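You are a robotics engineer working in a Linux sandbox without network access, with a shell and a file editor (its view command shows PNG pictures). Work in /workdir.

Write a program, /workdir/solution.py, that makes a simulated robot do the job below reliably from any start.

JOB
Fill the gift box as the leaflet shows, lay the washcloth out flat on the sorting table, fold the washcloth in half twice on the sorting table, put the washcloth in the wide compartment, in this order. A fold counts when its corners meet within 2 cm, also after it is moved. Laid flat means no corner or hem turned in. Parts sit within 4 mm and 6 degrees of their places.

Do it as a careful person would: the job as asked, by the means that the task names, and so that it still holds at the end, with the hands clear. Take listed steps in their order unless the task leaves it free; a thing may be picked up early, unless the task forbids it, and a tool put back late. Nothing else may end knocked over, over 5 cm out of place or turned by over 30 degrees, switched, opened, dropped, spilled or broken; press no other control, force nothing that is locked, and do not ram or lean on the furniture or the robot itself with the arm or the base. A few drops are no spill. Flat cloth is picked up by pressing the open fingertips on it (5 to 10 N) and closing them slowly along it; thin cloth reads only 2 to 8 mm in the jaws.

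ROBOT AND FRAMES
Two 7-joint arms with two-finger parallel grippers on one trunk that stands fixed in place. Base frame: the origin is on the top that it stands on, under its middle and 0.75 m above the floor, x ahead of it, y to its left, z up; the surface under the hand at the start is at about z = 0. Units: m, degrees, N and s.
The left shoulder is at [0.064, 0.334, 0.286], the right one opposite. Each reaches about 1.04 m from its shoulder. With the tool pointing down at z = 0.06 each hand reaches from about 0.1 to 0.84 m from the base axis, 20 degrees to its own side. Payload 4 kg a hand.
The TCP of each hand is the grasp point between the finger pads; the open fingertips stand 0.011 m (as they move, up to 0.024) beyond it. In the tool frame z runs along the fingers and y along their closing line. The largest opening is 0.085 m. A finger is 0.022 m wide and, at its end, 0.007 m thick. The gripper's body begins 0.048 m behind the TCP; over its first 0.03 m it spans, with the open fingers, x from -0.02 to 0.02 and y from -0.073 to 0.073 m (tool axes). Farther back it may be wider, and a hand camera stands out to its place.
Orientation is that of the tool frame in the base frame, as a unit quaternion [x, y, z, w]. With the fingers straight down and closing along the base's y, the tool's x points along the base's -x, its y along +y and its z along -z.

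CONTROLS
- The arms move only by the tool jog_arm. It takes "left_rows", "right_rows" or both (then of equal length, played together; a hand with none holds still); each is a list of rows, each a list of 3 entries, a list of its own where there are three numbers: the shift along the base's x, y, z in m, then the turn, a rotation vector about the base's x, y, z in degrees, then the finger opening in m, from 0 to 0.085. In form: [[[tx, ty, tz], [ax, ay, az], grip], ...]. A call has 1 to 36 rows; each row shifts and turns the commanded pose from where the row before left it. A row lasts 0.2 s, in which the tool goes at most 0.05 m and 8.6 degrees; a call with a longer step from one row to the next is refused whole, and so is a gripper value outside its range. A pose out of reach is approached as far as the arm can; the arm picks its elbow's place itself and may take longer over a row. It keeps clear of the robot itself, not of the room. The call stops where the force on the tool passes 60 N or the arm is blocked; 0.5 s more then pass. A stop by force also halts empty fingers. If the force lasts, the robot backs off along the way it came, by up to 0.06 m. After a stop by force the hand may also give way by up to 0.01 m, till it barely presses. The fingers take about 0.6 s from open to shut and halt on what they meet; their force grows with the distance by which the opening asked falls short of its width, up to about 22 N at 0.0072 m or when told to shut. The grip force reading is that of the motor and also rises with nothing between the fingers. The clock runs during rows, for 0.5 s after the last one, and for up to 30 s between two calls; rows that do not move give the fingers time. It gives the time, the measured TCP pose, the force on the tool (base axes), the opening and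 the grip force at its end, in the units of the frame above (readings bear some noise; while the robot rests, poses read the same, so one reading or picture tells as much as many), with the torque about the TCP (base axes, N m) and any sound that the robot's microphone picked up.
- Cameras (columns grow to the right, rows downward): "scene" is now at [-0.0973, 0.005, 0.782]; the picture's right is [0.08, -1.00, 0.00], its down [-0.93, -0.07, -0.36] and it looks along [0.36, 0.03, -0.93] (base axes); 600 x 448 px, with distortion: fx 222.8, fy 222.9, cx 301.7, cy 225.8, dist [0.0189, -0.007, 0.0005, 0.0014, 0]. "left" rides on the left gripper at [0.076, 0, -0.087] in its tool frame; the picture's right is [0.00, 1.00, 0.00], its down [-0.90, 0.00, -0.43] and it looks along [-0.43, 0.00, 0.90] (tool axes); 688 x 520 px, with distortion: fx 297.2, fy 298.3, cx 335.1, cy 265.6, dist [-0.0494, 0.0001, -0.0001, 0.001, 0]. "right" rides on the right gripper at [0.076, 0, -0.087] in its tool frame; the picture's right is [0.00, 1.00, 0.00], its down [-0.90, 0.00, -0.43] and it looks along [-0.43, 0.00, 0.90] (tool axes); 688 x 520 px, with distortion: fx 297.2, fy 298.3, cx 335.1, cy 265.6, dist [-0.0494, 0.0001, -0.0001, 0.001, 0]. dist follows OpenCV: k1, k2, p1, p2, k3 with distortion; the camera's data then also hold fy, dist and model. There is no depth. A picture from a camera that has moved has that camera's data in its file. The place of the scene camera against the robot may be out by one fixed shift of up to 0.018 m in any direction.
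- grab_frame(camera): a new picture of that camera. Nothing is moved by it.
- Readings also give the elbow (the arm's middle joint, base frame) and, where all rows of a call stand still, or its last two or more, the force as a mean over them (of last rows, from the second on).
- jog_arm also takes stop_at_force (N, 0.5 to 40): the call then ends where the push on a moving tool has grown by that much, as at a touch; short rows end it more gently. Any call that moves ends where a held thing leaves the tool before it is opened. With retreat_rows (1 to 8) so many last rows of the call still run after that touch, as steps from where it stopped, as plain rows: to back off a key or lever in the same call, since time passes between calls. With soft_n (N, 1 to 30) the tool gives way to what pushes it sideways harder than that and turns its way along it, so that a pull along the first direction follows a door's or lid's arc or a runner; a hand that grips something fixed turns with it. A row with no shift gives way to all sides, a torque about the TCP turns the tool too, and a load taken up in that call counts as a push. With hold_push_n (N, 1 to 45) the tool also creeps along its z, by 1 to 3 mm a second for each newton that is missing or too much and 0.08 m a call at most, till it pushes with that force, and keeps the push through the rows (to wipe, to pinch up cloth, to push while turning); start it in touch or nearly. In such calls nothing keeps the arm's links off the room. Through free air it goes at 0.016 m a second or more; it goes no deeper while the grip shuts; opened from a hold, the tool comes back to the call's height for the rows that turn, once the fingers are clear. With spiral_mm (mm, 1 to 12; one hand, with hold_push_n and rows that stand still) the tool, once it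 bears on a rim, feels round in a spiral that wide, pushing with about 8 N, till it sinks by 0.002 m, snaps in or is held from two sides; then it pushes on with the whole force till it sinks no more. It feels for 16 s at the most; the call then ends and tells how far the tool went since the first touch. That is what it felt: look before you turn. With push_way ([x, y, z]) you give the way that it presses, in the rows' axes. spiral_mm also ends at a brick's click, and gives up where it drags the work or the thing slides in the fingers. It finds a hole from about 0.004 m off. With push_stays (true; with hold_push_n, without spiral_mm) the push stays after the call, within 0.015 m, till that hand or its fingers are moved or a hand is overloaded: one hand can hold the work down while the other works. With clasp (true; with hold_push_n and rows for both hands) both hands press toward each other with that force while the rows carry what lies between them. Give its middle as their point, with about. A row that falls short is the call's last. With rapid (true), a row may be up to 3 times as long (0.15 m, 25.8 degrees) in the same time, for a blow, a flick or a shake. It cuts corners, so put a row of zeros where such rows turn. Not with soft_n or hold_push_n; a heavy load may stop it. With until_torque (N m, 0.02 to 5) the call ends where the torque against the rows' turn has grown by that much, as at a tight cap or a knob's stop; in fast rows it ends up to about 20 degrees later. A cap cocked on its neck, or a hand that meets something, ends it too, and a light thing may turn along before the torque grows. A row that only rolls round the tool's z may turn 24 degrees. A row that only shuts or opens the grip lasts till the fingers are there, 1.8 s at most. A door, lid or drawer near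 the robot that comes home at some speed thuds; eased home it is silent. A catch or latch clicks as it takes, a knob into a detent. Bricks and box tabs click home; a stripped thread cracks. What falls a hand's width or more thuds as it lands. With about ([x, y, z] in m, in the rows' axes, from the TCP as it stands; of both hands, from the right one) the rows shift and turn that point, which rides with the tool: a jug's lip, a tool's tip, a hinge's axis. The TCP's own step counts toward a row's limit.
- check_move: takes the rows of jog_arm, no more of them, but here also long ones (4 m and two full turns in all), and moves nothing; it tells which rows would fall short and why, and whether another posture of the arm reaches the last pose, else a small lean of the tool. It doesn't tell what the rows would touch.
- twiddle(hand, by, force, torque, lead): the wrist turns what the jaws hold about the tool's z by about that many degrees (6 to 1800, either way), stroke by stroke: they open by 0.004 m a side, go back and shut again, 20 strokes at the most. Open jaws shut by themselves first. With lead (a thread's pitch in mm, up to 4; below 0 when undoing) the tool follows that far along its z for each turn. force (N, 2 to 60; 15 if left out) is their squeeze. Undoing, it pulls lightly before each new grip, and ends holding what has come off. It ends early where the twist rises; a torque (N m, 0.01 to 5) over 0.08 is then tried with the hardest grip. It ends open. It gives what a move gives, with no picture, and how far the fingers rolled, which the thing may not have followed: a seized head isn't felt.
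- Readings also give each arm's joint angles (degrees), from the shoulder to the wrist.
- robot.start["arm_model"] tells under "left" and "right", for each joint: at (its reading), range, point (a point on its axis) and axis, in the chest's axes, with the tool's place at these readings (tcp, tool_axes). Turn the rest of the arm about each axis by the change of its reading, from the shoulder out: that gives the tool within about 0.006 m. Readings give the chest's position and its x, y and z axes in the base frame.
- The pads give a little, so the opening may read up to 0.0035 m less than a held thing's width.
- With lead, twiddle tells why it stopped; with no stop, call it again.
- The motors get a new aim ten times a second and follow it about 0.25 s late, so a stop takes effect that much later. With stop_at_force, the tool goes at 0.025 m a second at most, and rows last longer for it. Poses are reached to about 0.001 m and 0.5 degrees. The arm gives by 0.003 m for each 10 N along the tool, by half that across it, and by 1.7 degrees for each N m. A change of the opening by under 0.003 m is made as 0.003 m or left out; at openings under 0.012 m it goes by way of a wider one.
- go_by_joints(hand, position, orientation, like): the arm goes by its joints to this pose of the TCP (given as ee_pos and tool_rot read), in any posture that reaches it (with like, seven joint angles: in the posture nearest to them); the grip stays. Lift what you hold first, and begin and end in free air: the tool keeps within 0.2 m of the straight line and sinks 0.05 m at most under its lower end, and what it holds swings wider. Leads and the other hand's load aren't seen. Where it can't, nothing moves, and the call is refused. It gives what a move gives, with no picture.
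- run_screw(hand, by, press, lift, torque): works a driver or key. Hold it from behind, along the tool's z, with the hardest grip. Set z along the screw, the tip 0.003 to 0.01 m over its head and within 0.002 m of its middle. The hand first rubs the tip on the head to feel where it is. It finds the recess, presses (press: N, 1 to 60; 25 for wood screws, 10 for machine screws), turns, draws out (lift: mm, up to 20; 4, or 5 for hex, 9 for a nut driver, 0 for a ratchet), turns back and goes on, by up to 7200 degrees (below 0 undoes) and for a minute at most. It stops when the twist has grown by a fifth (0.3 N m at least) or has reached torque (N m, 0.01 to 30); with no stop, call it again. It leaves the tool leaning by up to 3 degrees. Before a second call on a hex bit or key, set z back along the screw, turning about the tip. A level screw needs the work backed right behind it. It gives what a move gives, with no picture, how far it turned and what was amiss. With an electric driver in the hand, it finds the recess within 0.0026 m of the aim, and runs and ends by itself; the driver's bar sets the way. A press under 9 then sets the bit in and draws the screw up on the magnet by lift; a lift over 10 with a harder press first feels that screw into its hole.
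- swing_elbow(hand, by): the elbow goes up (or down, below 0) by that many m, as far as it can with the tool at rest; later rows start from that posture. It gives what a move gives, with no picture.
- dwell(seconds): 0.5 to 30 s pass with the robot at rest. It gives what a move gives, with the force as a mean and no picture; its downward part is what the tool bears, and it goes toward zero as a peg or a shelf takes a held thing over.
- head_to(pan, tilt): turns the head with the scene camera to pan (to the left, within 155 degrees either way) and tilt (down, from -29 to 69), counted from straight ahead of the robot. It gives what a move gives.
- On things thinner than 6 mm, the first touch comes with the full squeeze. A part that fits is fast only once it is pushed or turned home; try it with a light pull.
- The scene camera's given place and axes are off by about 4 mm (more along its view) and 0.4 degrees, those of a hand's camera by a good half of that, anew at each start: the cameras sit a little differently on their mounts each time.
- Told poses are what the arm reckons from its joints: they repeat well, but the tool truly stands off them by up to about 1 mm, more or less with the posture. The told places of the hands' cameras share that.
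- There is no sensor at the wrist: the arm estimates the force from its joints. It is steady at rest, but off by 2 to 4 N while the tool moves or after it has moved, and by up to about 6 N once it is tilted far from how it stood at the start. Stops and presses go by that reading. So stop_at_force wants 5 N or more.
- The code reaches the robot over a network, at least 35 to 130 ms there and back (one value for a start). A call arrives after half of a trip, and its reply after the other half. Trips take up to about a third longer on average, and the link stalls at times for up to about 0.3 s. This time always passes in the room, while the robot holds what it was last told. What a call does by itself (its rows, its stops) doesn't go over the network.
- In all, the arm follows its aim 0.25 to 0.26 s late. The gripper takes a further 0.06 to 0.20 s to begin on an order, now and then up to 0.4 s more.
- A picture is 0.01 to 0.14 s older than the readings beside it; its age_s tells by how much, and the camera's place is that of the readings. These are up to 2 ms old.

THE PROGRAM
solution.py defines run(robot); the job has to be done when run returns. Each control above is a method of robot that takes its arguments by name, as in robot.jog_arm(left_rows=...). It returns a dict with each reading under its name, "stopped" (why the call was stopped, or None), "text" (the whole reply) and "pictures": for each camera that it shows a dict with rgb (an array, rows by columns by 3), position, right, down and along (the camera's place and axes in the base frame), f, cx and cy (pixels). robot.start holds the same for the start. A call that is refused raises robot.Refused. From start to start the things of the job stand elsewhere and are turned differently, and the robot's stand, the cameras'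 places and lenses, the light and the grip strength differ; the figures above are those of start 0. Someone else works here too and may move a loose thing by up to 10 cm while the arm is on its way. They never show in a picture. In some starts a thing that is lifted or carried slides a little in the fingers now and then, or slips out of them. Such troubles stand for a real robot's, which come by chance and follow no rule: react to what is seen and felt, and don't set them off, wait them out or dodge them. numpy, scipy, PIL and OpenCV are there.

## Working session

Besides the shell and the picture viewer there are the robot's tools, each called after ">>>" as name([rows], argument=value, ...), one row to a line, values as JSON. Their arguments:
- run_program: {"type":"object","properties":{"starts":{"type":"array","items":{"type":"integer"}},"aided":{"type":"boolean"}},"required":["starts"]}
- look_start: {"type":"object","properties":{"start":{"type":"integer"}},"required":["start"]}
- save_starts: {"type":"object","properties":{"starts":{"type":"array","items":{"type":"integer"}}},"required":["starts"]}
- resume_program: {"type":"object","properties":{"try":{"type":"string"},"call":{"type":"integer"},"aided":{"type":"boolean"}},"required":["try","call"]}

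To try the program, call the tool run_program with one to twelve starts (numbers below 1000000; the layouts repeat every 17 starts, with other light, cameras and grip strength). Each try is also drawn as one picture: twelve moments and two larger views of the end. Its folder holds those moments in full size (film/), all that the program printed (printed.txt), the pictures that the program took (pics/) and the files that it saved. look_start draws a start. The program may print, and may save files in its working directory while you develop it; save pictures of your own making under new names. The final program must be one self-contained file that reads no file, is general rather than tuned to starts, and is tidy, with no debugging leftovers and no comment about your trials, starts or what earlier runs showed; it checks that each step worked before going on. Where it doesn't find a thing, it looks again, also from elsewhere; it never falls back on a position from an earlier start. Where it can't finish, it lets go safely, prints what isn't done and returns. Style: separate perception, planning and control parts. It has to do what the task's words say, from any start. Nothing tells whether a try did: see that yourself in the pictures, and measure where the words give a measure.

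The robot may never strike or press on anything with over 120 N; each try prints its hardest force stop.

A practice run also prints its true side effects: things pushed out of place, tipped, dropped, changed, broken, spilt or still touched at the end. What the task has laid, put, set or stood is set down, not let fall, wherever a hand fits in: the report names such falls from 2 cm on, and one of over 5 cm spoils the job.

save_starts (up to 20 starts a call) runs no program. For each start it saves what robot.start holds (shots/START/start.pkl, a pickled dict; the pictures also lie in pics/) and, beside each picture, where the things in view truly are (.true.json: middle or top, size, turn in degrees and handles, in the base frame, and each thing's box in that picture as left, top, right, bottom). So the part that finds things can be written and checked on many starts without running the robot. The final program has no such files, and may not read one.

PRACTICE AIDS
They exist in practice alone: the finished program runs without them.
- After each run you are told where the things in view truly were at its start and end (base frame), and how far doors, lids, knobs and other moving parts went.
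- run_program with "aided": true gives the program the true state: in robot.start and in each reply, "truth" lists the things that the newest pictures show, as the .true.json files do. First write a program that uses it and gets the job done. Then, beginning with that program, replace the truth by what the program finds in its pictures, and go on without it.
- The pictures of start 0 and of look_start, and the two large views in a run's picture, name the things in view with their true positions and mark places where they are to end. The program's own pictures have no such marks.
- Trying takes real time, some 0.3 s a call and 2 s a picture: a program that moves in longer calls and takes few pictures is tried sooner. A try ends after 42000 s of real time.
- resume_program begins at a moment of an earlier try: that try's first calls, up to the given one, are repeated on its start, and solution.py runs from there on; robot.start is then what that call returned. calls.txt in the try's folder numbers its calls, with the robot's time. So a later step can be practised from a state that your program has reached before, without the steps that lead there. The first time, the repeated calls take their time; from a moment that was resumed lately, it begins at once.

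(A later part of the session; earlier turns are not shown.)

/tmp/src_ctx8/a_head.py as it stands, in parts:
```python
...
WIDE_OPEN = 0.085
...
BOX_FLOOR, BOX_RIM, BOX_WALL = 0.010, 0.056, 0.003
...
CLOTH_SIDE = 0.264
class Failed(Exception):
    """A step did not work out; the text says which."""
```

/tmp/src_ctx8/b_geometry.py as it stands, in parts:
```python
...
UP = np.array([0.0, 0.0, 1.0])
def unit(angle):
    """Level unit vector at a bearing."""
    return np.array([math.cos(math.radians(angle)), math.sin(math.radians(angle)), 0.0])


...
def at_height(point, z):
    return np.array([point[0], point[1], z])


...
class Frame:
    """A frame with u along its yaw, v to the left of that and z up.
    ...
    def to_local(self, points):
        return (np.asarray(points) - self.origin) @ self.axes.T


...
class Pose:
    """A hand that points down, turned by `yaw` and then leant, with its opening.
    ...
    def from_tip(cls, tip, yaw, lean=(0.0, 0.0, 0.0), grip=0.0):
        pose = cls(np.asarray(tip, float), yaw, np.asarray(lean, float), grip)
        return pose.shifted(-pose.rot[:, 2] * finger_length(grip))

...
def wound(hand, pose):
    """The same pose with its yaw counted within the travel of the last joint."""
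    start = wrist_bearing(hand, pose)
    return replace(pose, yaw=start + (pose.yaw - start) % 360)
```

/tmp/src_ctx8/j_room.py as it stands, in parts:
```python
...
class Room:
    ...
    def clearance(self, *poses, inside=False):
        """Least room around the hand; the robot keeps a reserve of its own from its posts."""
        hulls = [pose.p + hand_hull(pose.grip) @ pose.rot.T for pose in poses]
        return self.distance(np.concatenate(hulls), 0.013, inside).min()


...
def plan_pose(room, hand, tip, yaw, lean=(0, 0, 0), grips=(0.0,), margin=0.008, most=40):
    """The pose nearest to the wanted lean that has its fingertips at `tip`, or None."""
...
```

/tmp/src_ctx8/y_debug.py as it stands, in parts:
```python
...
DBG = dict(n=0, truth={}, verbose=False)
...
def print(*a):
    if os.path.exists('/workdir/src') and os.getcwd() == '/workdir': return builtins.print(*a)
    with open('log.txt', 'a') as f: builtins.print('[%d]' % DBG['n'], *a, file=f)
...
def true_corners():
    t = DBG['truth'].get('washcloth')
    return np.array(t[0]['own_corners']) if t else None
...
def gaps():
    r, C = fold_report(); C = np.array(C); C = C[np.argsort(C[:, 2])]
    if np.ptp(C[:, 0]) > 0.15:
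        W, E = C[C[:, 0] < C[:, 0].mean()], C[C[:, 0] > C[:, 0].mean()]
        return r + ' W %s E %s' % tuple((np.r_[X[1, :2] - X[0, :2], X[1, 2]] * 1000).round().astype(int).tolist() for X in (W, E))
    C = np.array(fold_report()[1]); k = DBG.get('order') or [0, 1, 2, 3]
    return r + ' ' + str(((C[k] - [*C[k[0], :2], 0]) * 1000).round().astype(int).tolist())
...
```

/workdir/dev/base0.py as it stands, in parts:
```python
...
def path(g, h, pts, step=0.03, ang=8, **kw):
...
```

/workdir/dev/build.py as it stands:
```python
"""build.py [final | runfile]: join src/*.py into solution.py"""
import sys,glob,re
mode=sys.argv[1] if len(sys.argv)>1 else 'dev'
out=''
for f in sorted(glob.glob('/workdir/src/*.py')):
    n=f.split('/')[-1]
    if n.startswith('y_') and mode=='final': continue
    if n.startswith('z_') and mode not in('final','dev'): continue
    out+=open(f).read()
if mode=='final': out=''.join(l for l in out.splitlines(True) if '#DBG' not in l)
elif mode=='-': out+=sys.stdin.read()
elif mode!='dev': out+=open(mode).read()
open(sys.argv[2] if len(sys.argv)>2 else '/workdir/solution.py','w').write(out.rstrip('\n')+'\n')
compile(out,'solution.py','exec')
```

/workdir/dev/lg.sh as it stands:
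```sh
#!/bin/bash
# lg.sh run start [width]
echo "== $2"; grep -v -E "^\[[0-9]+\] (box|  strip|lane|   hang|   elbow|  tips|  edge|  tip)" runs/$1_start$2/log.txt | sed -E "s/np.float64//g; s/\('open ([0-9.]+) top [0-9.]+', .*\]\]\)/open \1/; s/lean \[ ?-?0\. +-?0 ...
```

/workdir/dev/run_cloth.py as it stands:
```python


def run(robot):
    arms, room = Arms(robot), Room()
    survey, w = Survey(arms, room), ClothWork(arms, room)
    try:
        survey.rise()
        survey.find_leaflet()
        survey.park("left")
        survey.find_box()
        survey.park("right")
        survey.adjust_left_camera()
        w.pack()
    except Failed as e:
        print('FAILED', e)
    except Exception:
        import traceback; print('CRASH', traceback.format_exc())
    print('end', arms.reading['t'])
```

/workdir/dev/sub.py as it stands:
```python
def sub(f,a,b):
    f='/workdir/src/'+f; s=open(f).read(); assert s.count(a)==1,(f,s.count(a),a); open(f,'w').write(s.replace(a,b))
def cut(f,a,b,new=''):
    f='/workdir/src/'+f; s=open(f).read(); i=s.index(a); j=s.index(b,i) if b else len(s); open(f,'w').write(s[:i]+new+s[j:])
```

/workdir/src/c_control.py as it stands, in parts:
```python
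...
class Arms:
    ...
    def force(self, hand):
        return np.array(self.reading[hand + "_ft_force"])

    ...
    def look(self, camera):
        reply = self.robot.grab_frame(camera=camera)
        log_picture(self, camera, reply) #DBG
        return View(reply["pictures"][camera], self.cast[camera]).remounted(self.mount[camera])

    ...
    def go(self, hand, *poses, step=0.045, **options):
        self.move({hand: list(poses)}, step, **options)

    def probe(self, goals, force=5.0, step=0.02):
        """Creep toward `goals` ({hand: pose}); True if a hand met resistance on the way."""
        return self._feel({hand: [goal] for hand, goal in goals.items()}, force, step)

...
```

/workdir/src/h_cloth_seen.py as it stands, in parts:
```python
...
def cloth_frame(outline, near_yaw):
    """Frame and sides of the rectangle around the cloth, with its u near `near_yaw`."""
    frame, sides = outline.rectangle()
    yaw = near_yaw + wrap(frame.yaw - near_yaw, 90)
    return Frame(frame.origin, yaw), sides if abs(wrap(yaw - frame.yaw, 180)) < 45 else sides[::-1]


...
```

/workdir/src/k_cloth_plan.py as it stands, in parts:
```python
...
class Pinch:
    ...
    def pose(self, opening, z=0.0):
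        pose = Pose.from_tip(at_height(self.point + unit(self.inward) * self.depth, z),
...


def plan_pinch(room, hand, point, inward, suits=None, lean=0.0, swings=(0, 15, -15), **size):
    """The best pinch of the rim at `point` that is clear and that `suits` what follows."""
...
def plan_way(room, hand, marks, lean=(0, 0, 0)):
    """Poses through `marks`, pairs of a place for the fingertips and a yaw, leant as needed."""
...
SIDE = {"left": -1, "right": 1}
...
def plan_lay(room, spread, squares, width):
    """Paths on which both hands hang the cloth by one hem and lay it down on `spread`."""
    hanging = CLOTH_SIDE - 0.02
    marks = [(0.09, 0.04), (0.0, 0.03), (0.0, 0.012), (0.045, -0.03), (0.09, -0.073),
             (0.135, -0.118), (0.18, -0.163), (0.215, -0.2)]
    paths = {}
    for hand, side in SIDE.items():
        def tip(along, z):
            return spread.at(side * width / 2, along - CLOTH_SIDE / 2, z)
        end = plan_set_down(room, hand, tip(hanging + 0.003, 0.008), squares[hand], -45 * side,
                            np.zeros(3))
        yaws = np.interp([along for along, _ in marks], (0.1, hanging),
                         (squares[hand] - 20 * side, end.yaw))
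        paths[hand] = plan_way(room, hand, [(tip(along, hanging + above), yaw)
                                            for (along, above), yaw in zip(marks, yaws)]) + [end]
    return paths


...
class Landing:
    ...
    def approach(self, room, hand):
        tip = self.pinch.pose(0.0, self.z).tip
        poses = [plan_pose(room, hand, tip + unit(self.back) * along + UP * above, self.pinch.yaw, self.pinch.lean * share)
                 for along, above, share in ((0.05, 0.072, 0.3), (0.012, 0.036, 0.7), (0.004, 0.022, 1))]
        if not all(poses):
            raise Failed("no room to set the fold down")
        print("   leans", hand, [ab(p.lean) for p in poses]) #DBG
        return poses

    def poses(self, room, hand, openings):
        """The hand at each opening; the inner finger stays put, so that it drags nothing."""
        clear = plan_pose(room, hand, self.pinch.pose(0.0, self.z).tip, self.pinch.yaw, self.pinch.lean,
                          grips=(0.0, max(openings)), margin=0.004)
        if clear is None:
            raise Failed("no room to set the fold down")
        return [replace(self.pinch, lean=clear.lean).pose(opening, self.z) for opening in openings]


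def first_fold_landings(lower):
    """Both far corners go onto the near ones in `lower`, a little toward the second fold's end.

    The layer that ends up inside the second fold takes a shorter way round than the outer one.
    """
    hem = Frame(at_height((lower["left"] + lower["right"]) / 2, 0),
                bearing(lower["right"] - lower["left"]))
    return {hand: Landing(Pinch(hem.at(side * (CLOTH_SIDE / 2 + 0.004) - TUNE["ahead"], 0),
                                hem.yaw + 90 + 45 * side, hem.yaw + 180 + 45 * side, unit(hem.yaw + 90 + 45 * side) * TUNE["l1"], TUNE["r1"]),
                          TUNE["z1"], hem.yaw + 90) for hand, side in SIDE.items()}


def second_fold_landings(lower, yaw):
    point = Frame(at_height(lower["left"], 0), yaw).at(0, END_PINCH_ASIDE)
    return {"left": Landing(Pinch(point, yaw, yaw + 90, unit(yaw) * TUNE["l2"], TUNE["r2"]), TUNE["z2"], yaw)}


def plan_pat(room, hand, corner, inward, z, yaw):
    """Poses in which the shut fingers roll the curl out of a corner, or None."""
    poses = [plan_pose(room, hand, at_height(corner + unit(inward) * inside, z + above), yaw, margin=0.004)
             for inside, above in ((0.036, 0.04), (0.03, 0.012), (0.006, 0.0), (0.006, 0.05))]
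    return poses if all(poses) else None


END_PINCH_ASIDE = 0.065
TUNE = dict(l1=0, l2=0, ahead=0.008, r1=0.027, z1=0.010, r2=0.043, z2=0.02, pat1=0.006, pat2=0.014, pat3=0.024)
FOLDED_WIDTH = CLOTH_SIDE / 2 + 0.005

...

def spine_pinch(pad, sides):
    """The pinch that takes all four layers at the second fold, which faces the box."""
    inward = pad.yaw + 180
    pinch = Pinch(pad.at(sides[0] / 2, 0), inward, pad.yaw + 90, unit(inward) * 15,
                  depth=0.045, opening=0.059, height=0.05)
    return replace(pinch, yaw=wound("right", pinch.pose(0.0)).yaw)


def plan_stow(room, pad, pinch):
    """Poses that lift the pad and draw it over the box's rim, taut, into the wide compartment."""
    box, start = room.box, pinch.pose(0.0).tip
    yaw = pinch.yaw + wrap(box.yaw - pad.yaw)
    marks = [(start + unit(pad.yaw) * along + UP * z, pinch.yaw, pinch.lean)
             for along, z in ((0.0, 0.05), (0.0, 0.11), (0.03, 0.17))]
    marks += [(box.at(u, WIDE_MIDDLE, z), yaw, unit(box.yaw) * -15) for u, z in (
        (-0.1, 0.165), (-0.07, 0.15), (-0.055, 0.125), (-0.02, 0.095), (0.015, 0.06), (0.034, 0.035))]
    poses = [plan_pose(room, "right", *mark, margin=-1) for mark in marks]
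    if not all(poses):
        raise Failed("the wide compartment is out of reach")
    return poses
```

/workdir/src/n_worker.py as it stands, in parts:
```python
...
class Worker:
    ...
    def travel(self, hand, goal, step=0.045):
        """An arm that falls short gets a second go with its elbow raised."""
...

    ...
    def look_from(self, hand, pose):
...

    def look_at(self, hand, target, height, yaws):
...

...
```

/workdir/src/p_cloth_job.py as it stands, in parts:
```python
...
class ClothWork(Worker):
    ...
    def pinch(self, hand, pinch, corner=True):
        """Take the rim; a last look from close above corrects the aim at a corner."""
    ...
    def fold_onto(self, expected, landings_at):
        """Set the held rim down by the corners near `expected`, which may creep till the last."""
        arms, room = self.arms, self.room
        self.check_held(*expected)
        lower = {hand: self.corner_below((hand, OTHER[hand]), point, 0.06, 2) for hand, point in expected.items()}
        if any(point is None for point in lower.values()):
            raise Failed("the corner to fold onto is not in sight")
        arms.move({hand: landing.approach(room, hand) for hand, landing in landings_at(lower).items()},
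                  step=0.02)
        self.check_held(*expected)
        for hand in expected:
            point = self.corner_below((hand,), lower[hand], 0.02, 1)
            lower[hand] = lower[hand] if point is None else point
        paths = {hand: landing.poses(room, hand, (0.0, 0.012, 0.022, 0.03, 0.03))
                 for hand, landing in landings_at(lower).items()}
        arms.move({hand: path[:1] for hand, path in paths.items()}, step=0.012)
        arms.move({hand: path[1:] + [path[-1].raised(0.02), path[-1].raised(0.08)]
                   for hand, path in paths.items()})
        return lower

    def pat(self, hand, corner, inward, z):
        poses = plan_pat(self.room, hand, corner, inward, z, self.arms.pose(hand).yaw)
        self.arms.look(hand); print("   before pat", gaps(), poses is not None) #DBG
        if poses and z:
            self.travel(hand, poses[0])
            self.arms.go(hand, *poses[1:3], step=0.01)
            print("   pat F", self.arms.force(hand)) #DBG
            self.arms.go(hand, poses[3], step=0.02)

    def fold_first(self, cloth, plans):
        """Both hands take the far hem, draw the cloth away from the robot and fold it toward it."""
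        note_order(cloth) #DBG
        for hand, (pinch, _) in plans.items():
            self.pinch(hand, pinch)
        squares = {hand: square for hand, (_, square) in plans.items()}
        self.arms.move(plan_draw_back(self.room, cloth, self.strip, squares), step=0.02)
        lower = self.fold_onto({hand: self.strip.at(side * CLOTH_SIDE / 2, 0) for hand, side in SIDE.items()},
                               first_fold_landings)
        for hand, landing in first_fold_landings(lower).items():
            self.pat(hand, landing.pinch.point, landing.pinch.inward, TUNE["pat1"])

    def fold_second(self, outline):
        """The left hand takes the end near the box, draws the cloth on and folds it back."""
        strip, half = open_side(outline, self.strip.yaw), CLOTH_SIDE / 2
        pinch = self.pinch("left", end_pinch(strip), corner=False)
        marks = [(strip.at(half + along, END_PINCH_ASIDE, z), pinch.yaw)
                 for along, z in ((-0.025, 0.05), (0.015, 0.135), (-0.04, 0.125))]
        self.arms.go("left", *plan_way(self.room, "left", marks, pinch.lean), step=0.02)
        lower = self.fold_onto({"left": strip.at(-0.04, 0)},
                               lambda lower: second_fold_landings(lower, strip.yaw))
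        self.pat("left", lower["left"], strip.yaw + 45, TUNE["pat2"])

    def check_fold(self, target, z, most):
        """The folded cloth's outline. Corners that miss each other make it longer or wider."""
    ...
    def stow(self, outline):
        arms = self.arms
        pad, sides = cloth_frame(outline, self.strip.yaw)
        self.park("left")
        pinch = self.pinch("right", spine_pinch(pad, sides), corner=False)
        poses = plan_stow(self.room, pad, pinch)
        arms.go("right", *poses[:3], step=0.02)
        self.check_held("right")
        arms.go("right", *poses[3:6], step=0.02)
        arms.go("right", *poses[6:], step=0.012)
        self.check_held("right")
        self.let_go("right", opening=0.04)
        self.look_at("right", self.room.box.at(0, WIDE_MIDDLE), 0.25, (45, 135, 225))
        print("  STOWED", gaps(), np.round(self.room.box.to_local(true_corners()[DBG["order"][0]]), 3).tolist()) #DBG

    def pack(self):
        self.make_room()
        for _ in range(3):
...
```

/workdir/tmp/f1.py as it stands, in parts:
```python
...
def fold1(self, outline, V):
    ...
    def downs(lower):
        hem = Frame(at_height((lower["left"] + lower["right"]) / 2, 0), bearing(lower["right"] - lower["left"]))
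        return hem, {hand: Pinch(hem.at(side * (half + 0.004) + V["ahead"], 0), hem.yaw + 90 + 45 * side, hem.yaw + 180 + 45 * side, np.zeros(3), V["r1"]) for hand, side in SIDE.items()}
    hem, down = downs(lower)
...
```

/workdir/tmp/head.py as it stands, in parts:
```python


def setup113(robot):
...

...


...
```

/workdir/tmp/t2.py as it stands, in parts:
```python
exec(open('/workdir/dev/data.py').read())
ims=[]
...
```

```bash
cd /workdir && for r in 062 063; do dev/lg.sh $r 113 220 | grep -v -E "lower|unwind|->|survey"; done
```

```text
== 113
[0] {'l1': 30, 'z1': 0.02, 'r1': 0.032, 'l2': 30, 'z2': 0.03, 'pat1': 0, 'pat2': 0}
[2] pinched left z 0.0049 op 0.0023 gf 45.0 c0:27mm
[3] pinched right z 0.0039 op 0.0043 gf 10.0 c3:25mm
[5] leans left [[-1.056, 13.765, 0.0], [10.154, 30.109, 0.0], [17.463, 31.974, 0.0]]
[5] leans right [[-6.694, 6.015, 0.0], [-30.109, 10.154, 0.0], [-36.804, 16.169, 0.0]]
[8] before pat gap3d 0.020 xy 0.014 top 0.017 W [-4, 6, 10] E [-14, 1, 17] True
[9] before pat gap3d 0.020 xy 0.014 top 0.017 W [-4, 6, 10] E [-14, 1, 17] True
[10] FOLD rect [0.2752 0.1323] area 0.0351 gap3d 0.020 xy 0.014 top 0.017 W [-4, 6, 10] E [-14, 1, 17]
[11] pinched left z 0.0057 op 0.0066 gf 17.4 lean [-7. 7. 0.] c3:68mm
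[12] leans left [[8.995, 0.288, 0.0], [20.989, 0.672, 0.0], [29.985, 0.959, 0.0]]
[14] before pat gap3d 0.029 xy 0.019 top 0.033 [[0, 0, 7], [-4, 6, 9], [1, 3, 14], [15, 2, 30]] True
[15] FOLD rect [0.1356 0.1337] area 0.0172 gap3d 0.029 xy 0.019 top 0.033 [[0, 0, 7], [-4, 6, 9], [1, 3, 14], [15, 2, 30]]
[16] pinched right z 0.0097 op 0.0117 gf 43.1 lean [-11. 10. 0.] c2:99mm
[17] STOWED gap3d 0.033 xy 0.026 top 0.046 [[0, 0, 16], [-4, 4, 20], [-2, 6, 26], [20, -5, 40]] [-0.059, -0.011, 0.016]
== 113
[0] {'l1': 0, 'z1': 0.03, 'r1': 0.03, 'l2': 0, 'z2': 0.04, 'pat1': 0, 'pat2': 0}
[2] pinched left z 0.0051 op 0.0023 gf 45.0 c0:26mm
[3] pinched right z 0.0038 op 0.0027 gf 45.3 c3:26mm
[5] leans left [[0.0, 0.0, 0.0], [0.0, 0.0, 0.0], [0.0, 0.0, 0.0]]
[5] leans right [[0.0, 0.0, 0.0], [-4.83, -1.294, 0.0], [-3.536, -3.536, 0.0]]
[8] before pat gap3d 0.022 xy 0.017 top 0.019 W [-2, -12, 13] E [-10, -14, 16] True
[9] before pat gap3d 0.022 xy 0.017 top 0.019 W [-2, -12, 13] E [-10, -14, 16] True
[10] FOLD rect [0.2778 0.1366] area 0.0362 gap3d 0.022 xy 0.017 top 0.019 W [-2, -12, 13] E [-10, -14, 16]
[11] pinched left z 0.0056 op 0.0062 gf 29.1 lean [-7. 7. 0.] c2:61mm
[12] leans left [[0.0, 0.0, 0.0], [0.0, 0.0, 0.0], [0.0, 0.0, 0.0]]
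[14] before pat gap3d 0.029 xy 0.023 top 0.035 [[0, 0, 3], [-2, -10, 8], [-22, -5, 3], [-16, 5, 27]] True
[15] FOLD rect [0.1446 0.1383] area 0.0188 gap3d 0.029 xy 0.023 top 0.035 [[0, 0, 3], [-2, -10, 8], [-22, -5, 3], [-16, 5, 27]]
[16] pinched right z 0.0097 op 0.0117 gf 44.8 lean [-11. 10. 0.] c1:97mm
[17] STOWED gap3d 0.031 xy 0.031 top 0.044 [[0, 0, 13], [-8, -11, 16], [-31, -2, 13], [-19, -1, 36]] [-0.036, -0.011, 0.013]
```

```bash
cd /workdir && tail -n 24 runs/061_start113/calls.txt | cut -c1-110
```

```text
134 251.7 s grab_frame
135 253.8 s jog_arm
136 253.9 s grab_frame
137 254.9 s jog_arm
138 257.1 s jog_arm
139 257.2 s grab_frame
140 258.4 s jog_arm
141 260.2 s jog_arm
142 261.4 s jog_arm
143 263.8 s jog_arm
144 263.9 s grab_frame
145 267.6 s jog_arm
146 270.5 s go_by_joints
147 274.5 s jog_arm
148 274.6 s grab_frame
149 276.5 s jog_arm
150 278.7 s jog_arm
151 281.0 s jog_arm
152 283.8 s jog_arm
153 286.6 s jog_arm
154 289.6 s jog_arm
155 291.0 s jog_arm
156 292.1 s jog_arm
157 292.2 s grab_frame
```

```bash
cd /workdir && cat > tmp/r6.py <<'EOF'

def run(robot):
    arms, room, w = setup113(robot); DBG['order'] = [1, 0, 3, 2]
    def rep(t, h="left"): arms.look(h); print(t, gaps())
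    o = w.check_fold(w.strip.at(0.05, 0.065), 0.02, (0.165, 0.165))
    pad, sides = cloth_frame(o, w.strip.yaw)
    for yaw, lean in ((0, 35), (10, 30), (20, 25)):
        p = wound("left", Pose.from_tip(pad.at(0.0, -0.07, 0.06), pad.yaw + 45 + yaw, unit(pad.yaw + 45 + yaw) * lean, WIDE_OPEN))
        if room.clearance(p) > 0.015: w.look_from("left", p); print("side", yaw, lean); break
    def iron(hand, pad, floor):
        def at(u, v, z): return wound(hand, plan_pose(room, hand, pad.at(u, v, floor + z), pad.yaw + 90, margin=-1))
        for v in (-0.055, -0.025):
            w.travel(hand, at(0.055, v, 0.04)); arms.probe({hand: at(0.055, v, 0.0)}, force=12.0); print("z", arms.pose(hand).tip[2] - floor, arms.force(hand))
            arms.go(hand, at(0.055, v, 0.05)); rep("pressed spine", hand)
        for z in (0.015, 0.012):
            arms.go(hand, at(0.045, -0.05, 0.04), at(0.045, -0.05, z), step=0.015); print(arms.force(hand))
            arms.go(hand, at(-0.05, -0.05, z), step=0.008); print(arms.force(hand))
            arms.go(hand, at(-0.05, -0.05, 0.06), at(0.0, -0.05, 0.09)); rep("stroked %s" % z, hand)
    iron("left", pad, 0.0)
    w.stow(w.check_fold(w.strip.at(0.05, 0.065), 0.02, (0.165, 0.165)))
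    box = room.box
    o = true_corners()[1]
    iron("right", Frame(at_height(o, 0) + unit(box.yaw) * 0.06 + unit(box.yaw + 90) * 0.067, box.yaw), BOX_FLOOR)
EOF
cat tmp/head.py tmp/r6.py | python3 dev/build.py -
```

```text
(no output)
```

>>> resume_program(try="061_start113", call=144, aided=true)

```text
start 113: the program crashed; ended at 307 s after 25 calls; force stops 0; side effects: none; picture: runs/064_start113/film.png
truly, at the start (base frame, m): long strip middle [0.566, -0.481, 0.028], turned -45.0 degrees; short strip middle [0.495, -0.552, 0.028], turned -45.0 degrees; short strip middle [0.53, -0.516, 0.028], turned -45.0 degrees; pink jar middle [0.453, -0.598, 0.04], turned -7.0 degrees; yellow jar middle [0.453, -0.704, 0.04], turned -57.0 degrees; green jar middle [0.4, -0.544, 0.04], turned -32.0 degrees; purple jar middle [0.346, -0.598, 0.04], turned -107.0 degrees; orange jar middle [0.525, -0.655, 0.04], turned -140.0 degrees; blue jar middle [0.4, -0.651, 0.04], turned -82.0 degrees; washcloth middle [0.112, -0.118, 0.021], its own corners [[0.148, -0.15, 0.003], [0.105, -0.043, 0.007], [0.041, -0.136, 0.032], [0.122, -0.224, 0.003]], 28% lying open; sorting table top [0.362, -0.189, 0.0], turned -45.0 degrees; wide compartment top [0.365, -0.381, 0.01], turned -45.0 degrees; gift leaflet middle [0.394, -0.023, 0.133], turned -41.0 degrees; gift box middle [0.327, -0.419, 0.031], turned -45.0 degrees
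truly, at the end (base frame, m): pink jar middle [0.453, -0.598, 0.04], turned -7.0 degrees; yellow jar middle [0.453, -0.704, 0.04], turned -57.0 degrees; green jar middle [0.4, -0.544, 0.04], turned -32.0 degrees; purple jar middle [0.346, -0.598, 0.04], turned -107.0 degrees; orange jar middle [0.525, -0.655, 0.04], turned -140.0 degrees; blue jar middle [0.4, -0.651, 0.04], turned -82.0 degrees; washcloth middle [0.149, -0.09, 0.012], its own corners [[0.066, -0.049, 0.012], [0.071, -0.051, 0.006], [0.072, -0.062, 0.029], [0.069, -0.042, 0.013]], 27% lying open; sorting table top [0.362, -0.189, 0.0], turned -45.0 degrees; wide compartment top [0.365, -0.381, 0.01], turned -45.0 degrees; gift leaflet middle [0.394, -0.023, 0.133], turned -41.0 degrees; gift box middle [0.327, -0.419, 0.031], turned -45.0 degrees
truly, parts that move: left drawer of the table slides from 0 (shut) to 310 (open) mm: 0 at the start, 0 to 0 on the way, 0 at the end
Traceback (most recent call last):
  File "solution.py", line 2314, in run
    w.stow(w.check_fold(w.strip.at(0.05, 0.065), 0.02, (0.165, 0.165)))
    ~~~~~~^^^^^^^^^^^^^^^^^^^^^^^^^^^^^^^^^^^^^^^^^^^^^^^^^^^^^^^^^^^^^
  File "solution.py", line 2172, in stow
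    pinch = self.pinch("right", spine_pinch(pad, sides), corner=False)
  File "solution.py", line 1880, in pinch
    outline = find_cloth(self.look_from(hand, above), self.room)
                         ~~~~~~~~~~~~~~^^^^^^^^^^^^^
  File "solution.py", line 1583, in look_from
    self.travel(hand, pose)
    ~~~~~~~~~~~^^^^^^^^^^^^
  File "solution.py", line 1568, in travel
    self.arms.go(hand, *plan_route(self.room, self.arms.pose(hand), goal), step=step)
    ~~~~~~~~~~~~^^^^^^^^^^^^^^^^^^^^^^^^^^^^^^^^^^^^^^^^^^^^^^^^^^^^^^^^^^^^^^^^^^^^^
  File "solution.py", line 304, in go
    self.move({hand: list(poses)}, step, **options)
    ~~~~~~~~~^^^^^^^^^^^^^^^^^^^^^^^^^^^^^^^^^^^^^^
  File "solution.py", line 301, in move
    raise Stopped(trouble)
<run_path>.Stopped: the right arm fell short
```

```bash
cd /workdir && for r in 064; do dev/lg.sh $r 113 220 | grep -v -E "lower|unwind|->|survey"; done
```

```text
== 113
[1] FOLD rect [0.1409 0.1389] area 0.0178 gap3d 0.024 xy 0.013 top 0.037 [[0, 0, 5], [-4, -5, 11], [-11, 1, 11], [2, 2, 29]]
[1] z 0.011700240055212703 [-1.8 -2.1 3.7]
[2] pressed spine gap3d 0.025 xy 0.016 top 0.038 [[0, 0, 5], [-4, -5, 11], [-10, 1, 12], [6, 0, 29]]
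[2] z 0.012000047964793835 [-0.6 -0.2 3.8]
[3] pressed spine gap3d 0.025 xy 0.018 top 0.037 [[0, 0, 6], [-3, -5, 12], [-10, 1, 12], [8, -1, 29]]
[3] [-1.2 -0.3 2.8]
[3] [-1.1 -1.5 1.9]
[4] stroked 0.015 gap3d 0.025 xy 0.018 top 0.037 [[0, 0, 6], [-4, -5, 12], [-8, 2, 13], [9, -5, 29]]
[4] [-0.4 -2. 0.2]
[4] [-1.5 -0.9 -0.8]
[5] stroked 0.012 gap3d 0.026 xy 0.021 top 0.037 [[0, 0, 6], [-5, -2, 12], [-8, 5, 13], [9, -7, 29]]
[6] FOLD rect [0.1435 0.1358] area 0.0181 gap3d 0.026 xy 0.021 top 0.037 [[0, 0, 6], [-5, -2, 12], [-8, 5, 13], [9, -7, 29]]
[6] jog right t 305.5 [0.225, 0.021, 0.161] goal [0.226, 0.021, 0.112] yaw 380/380 F [-0.9 0.7 0.9] op 0.0589 the right arm fell short
[6] ['right hand out of reach, approached as far as the arm can: row 3 (row 3: joint 4, 7 at its end (1 is at the shoulder); short by 0.005 m and 0.0 degrees)']
[6] jog right t 306.5 [0.224, 0.022, 0.159] goal [0.226, 0.021, 0.112] yaw 380/380 F [0.2 0.7 1.9] op 0.0589 the right arm fell short
[6] ['right hand out of reach, approached as far as the arm can: row 1 (row 1: joint 4, 7 at its end (1 is at the shoulder); short by 0.023 m and 0.0 degrees)']
```

```bash
cd /workdir && cat > tmp/ed.py <<'EOF'
import sys; sys.path.insert(0,'/workdir/dev')
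from sub import *
sub('k_cloth_plan.py',''', unit(hem.yaw + 90 + 45 * side) * TUNE["l1"], ''',''', np.zeros(3), ''')
sub('k_cloth_plan.py','''unit(yaw) * TUNE["l2"]''','''np.zeros(3)''')
cut('k_cloth_plan.py','''        poses = [plan_pose(room, hand, tip + unit(self.back)''','''    def poses(self''','''        return plan_way(room, hand, [(tip + unit(self.back) * along + UP * above, self.pinch.yaw)
                                     for along, above in ((0.05, 0.065), (0.012, 0.03), (0.004, 0.015))])

''')
sub('k_cloth_plan.py','''self.pinch.yaw, self.pinch.lean,
                          grips''','''self.pinch.yaw,
                          grips''')
cut('k_cloth_plan.py','def plan_pat(','END_PINCH_ASIDE = ')
cut('k_cloth_plan.py','TUNE = dict(','FOLDED_WIDTH = ','TUNE = dict(ahead=0.011, r1=0.028, z1=0.02, r2=0.043, z2=0.026, skew=0.002)\n')
sub('k_cloth_plan.py','- TUNE["ahead"], 0),','- TUNE["ahead"], -TUNE["skew"] * side),')
sub('k_cloth_plan.py','yaw).at(0, END_PINCH_ASIDE)','yaw).at(0, END_PINCH_ASIDE + 0.002)')
cut('k_cloth_plan.py','def spine_pinch(pad, sides):','def plan_stow(','''def plan_spine_pinch(room, pad, sides):
    """The pinch that takes all four layers at the second fold, which faces the box."""
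    return plan_pinch(room, "right", pad.at(sides[0] / 2, 0), pad.yaw + 180,
                      lambda pinch: plan_stow(room, pad, pinch), 15, (0,),
                      depth=0.045, opening=0.059, height=0.05)


''')
sub('k_cloth_plan.py','''    if not all(poses):
        raise Failed("the wide compartment is out of reach")
    return poses
''','''    return poses if all(poses) else None
''')
sub('k_cloth_plan.py','''into the wide compartment."""''','''into the wide compartment; or None."""''')
cut('p_cloth_job.py','    def pat(self','    def fold_first(')
cut('p_cloth_job.py','''        for hand, landing in first_fold_landings(lower).items():''','''
    def fold_second(''')
sub('p_cloth_job.py','''        self.pat("left", lower["left"], strip.yaw + 45, TUNE["pat2"])
''','')
sub('p_cloth_job.py','''        lower = self.fold_onto({hand: self.strip.at(side * CLOTH_SIDE / 2, 0) for hand, side in SIDE.items()},
                               first''','''        self.fold_onto({hand: self.strip.at(side * CLOTH_SIDE / 2, 0) for hand, side in SIDE.items()},
                       first''')
sub('p_cloth_job.py','''        lower = self.fold_onto({"left": strip.at(-0.04, 0)},
                               lambda''','''        self.fold_onto({"left": strip.at(-0.04, 0)}, lambda''')
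sub('p_cloth_job.py','''                   for hand, path in paths.items()})
        return lower
''','''                   for hand, path in paths.items()})
''')
sub('p_cloth_job.py','''        pinch = self.pinch("right", spine_pinch(pad, sides), corner=False)
        poses = plan_stow(self.room, pad, pinch)
''','''        pinch = plan_spine_pinch(self.room, pad, sides)
        if pinch is None:
            raise Failed("the folded cloth is out of reach")
        poses = plan_stow(self.room, pad, pinch)
        self.pinch("right", pinch, corner=False)
''')
sub('p_cloth_job.py','''np.round(self.room.box.to_local(true_corners()[DBG["order"][0]]), 3).tolist()) #DBG
''','''np.round(self.room.box.to_local(true_corners()[DBG["order"][0]]), 3).tolist()) #DBG
        for shift in ((0, 0), (0.035, 0), (-0.03, 0), (0, 0.035)): #DBG
            self.look_at("right", self.room.box.at(-0.04 + shift[0], 0.01 + shift[1], 0.03), 0.17, (45,)) #DBG
''')
EOF
python3 tmp/ed.py; python3 dev/build.py dev/run_cloth.py
```

```text
(no output)
```

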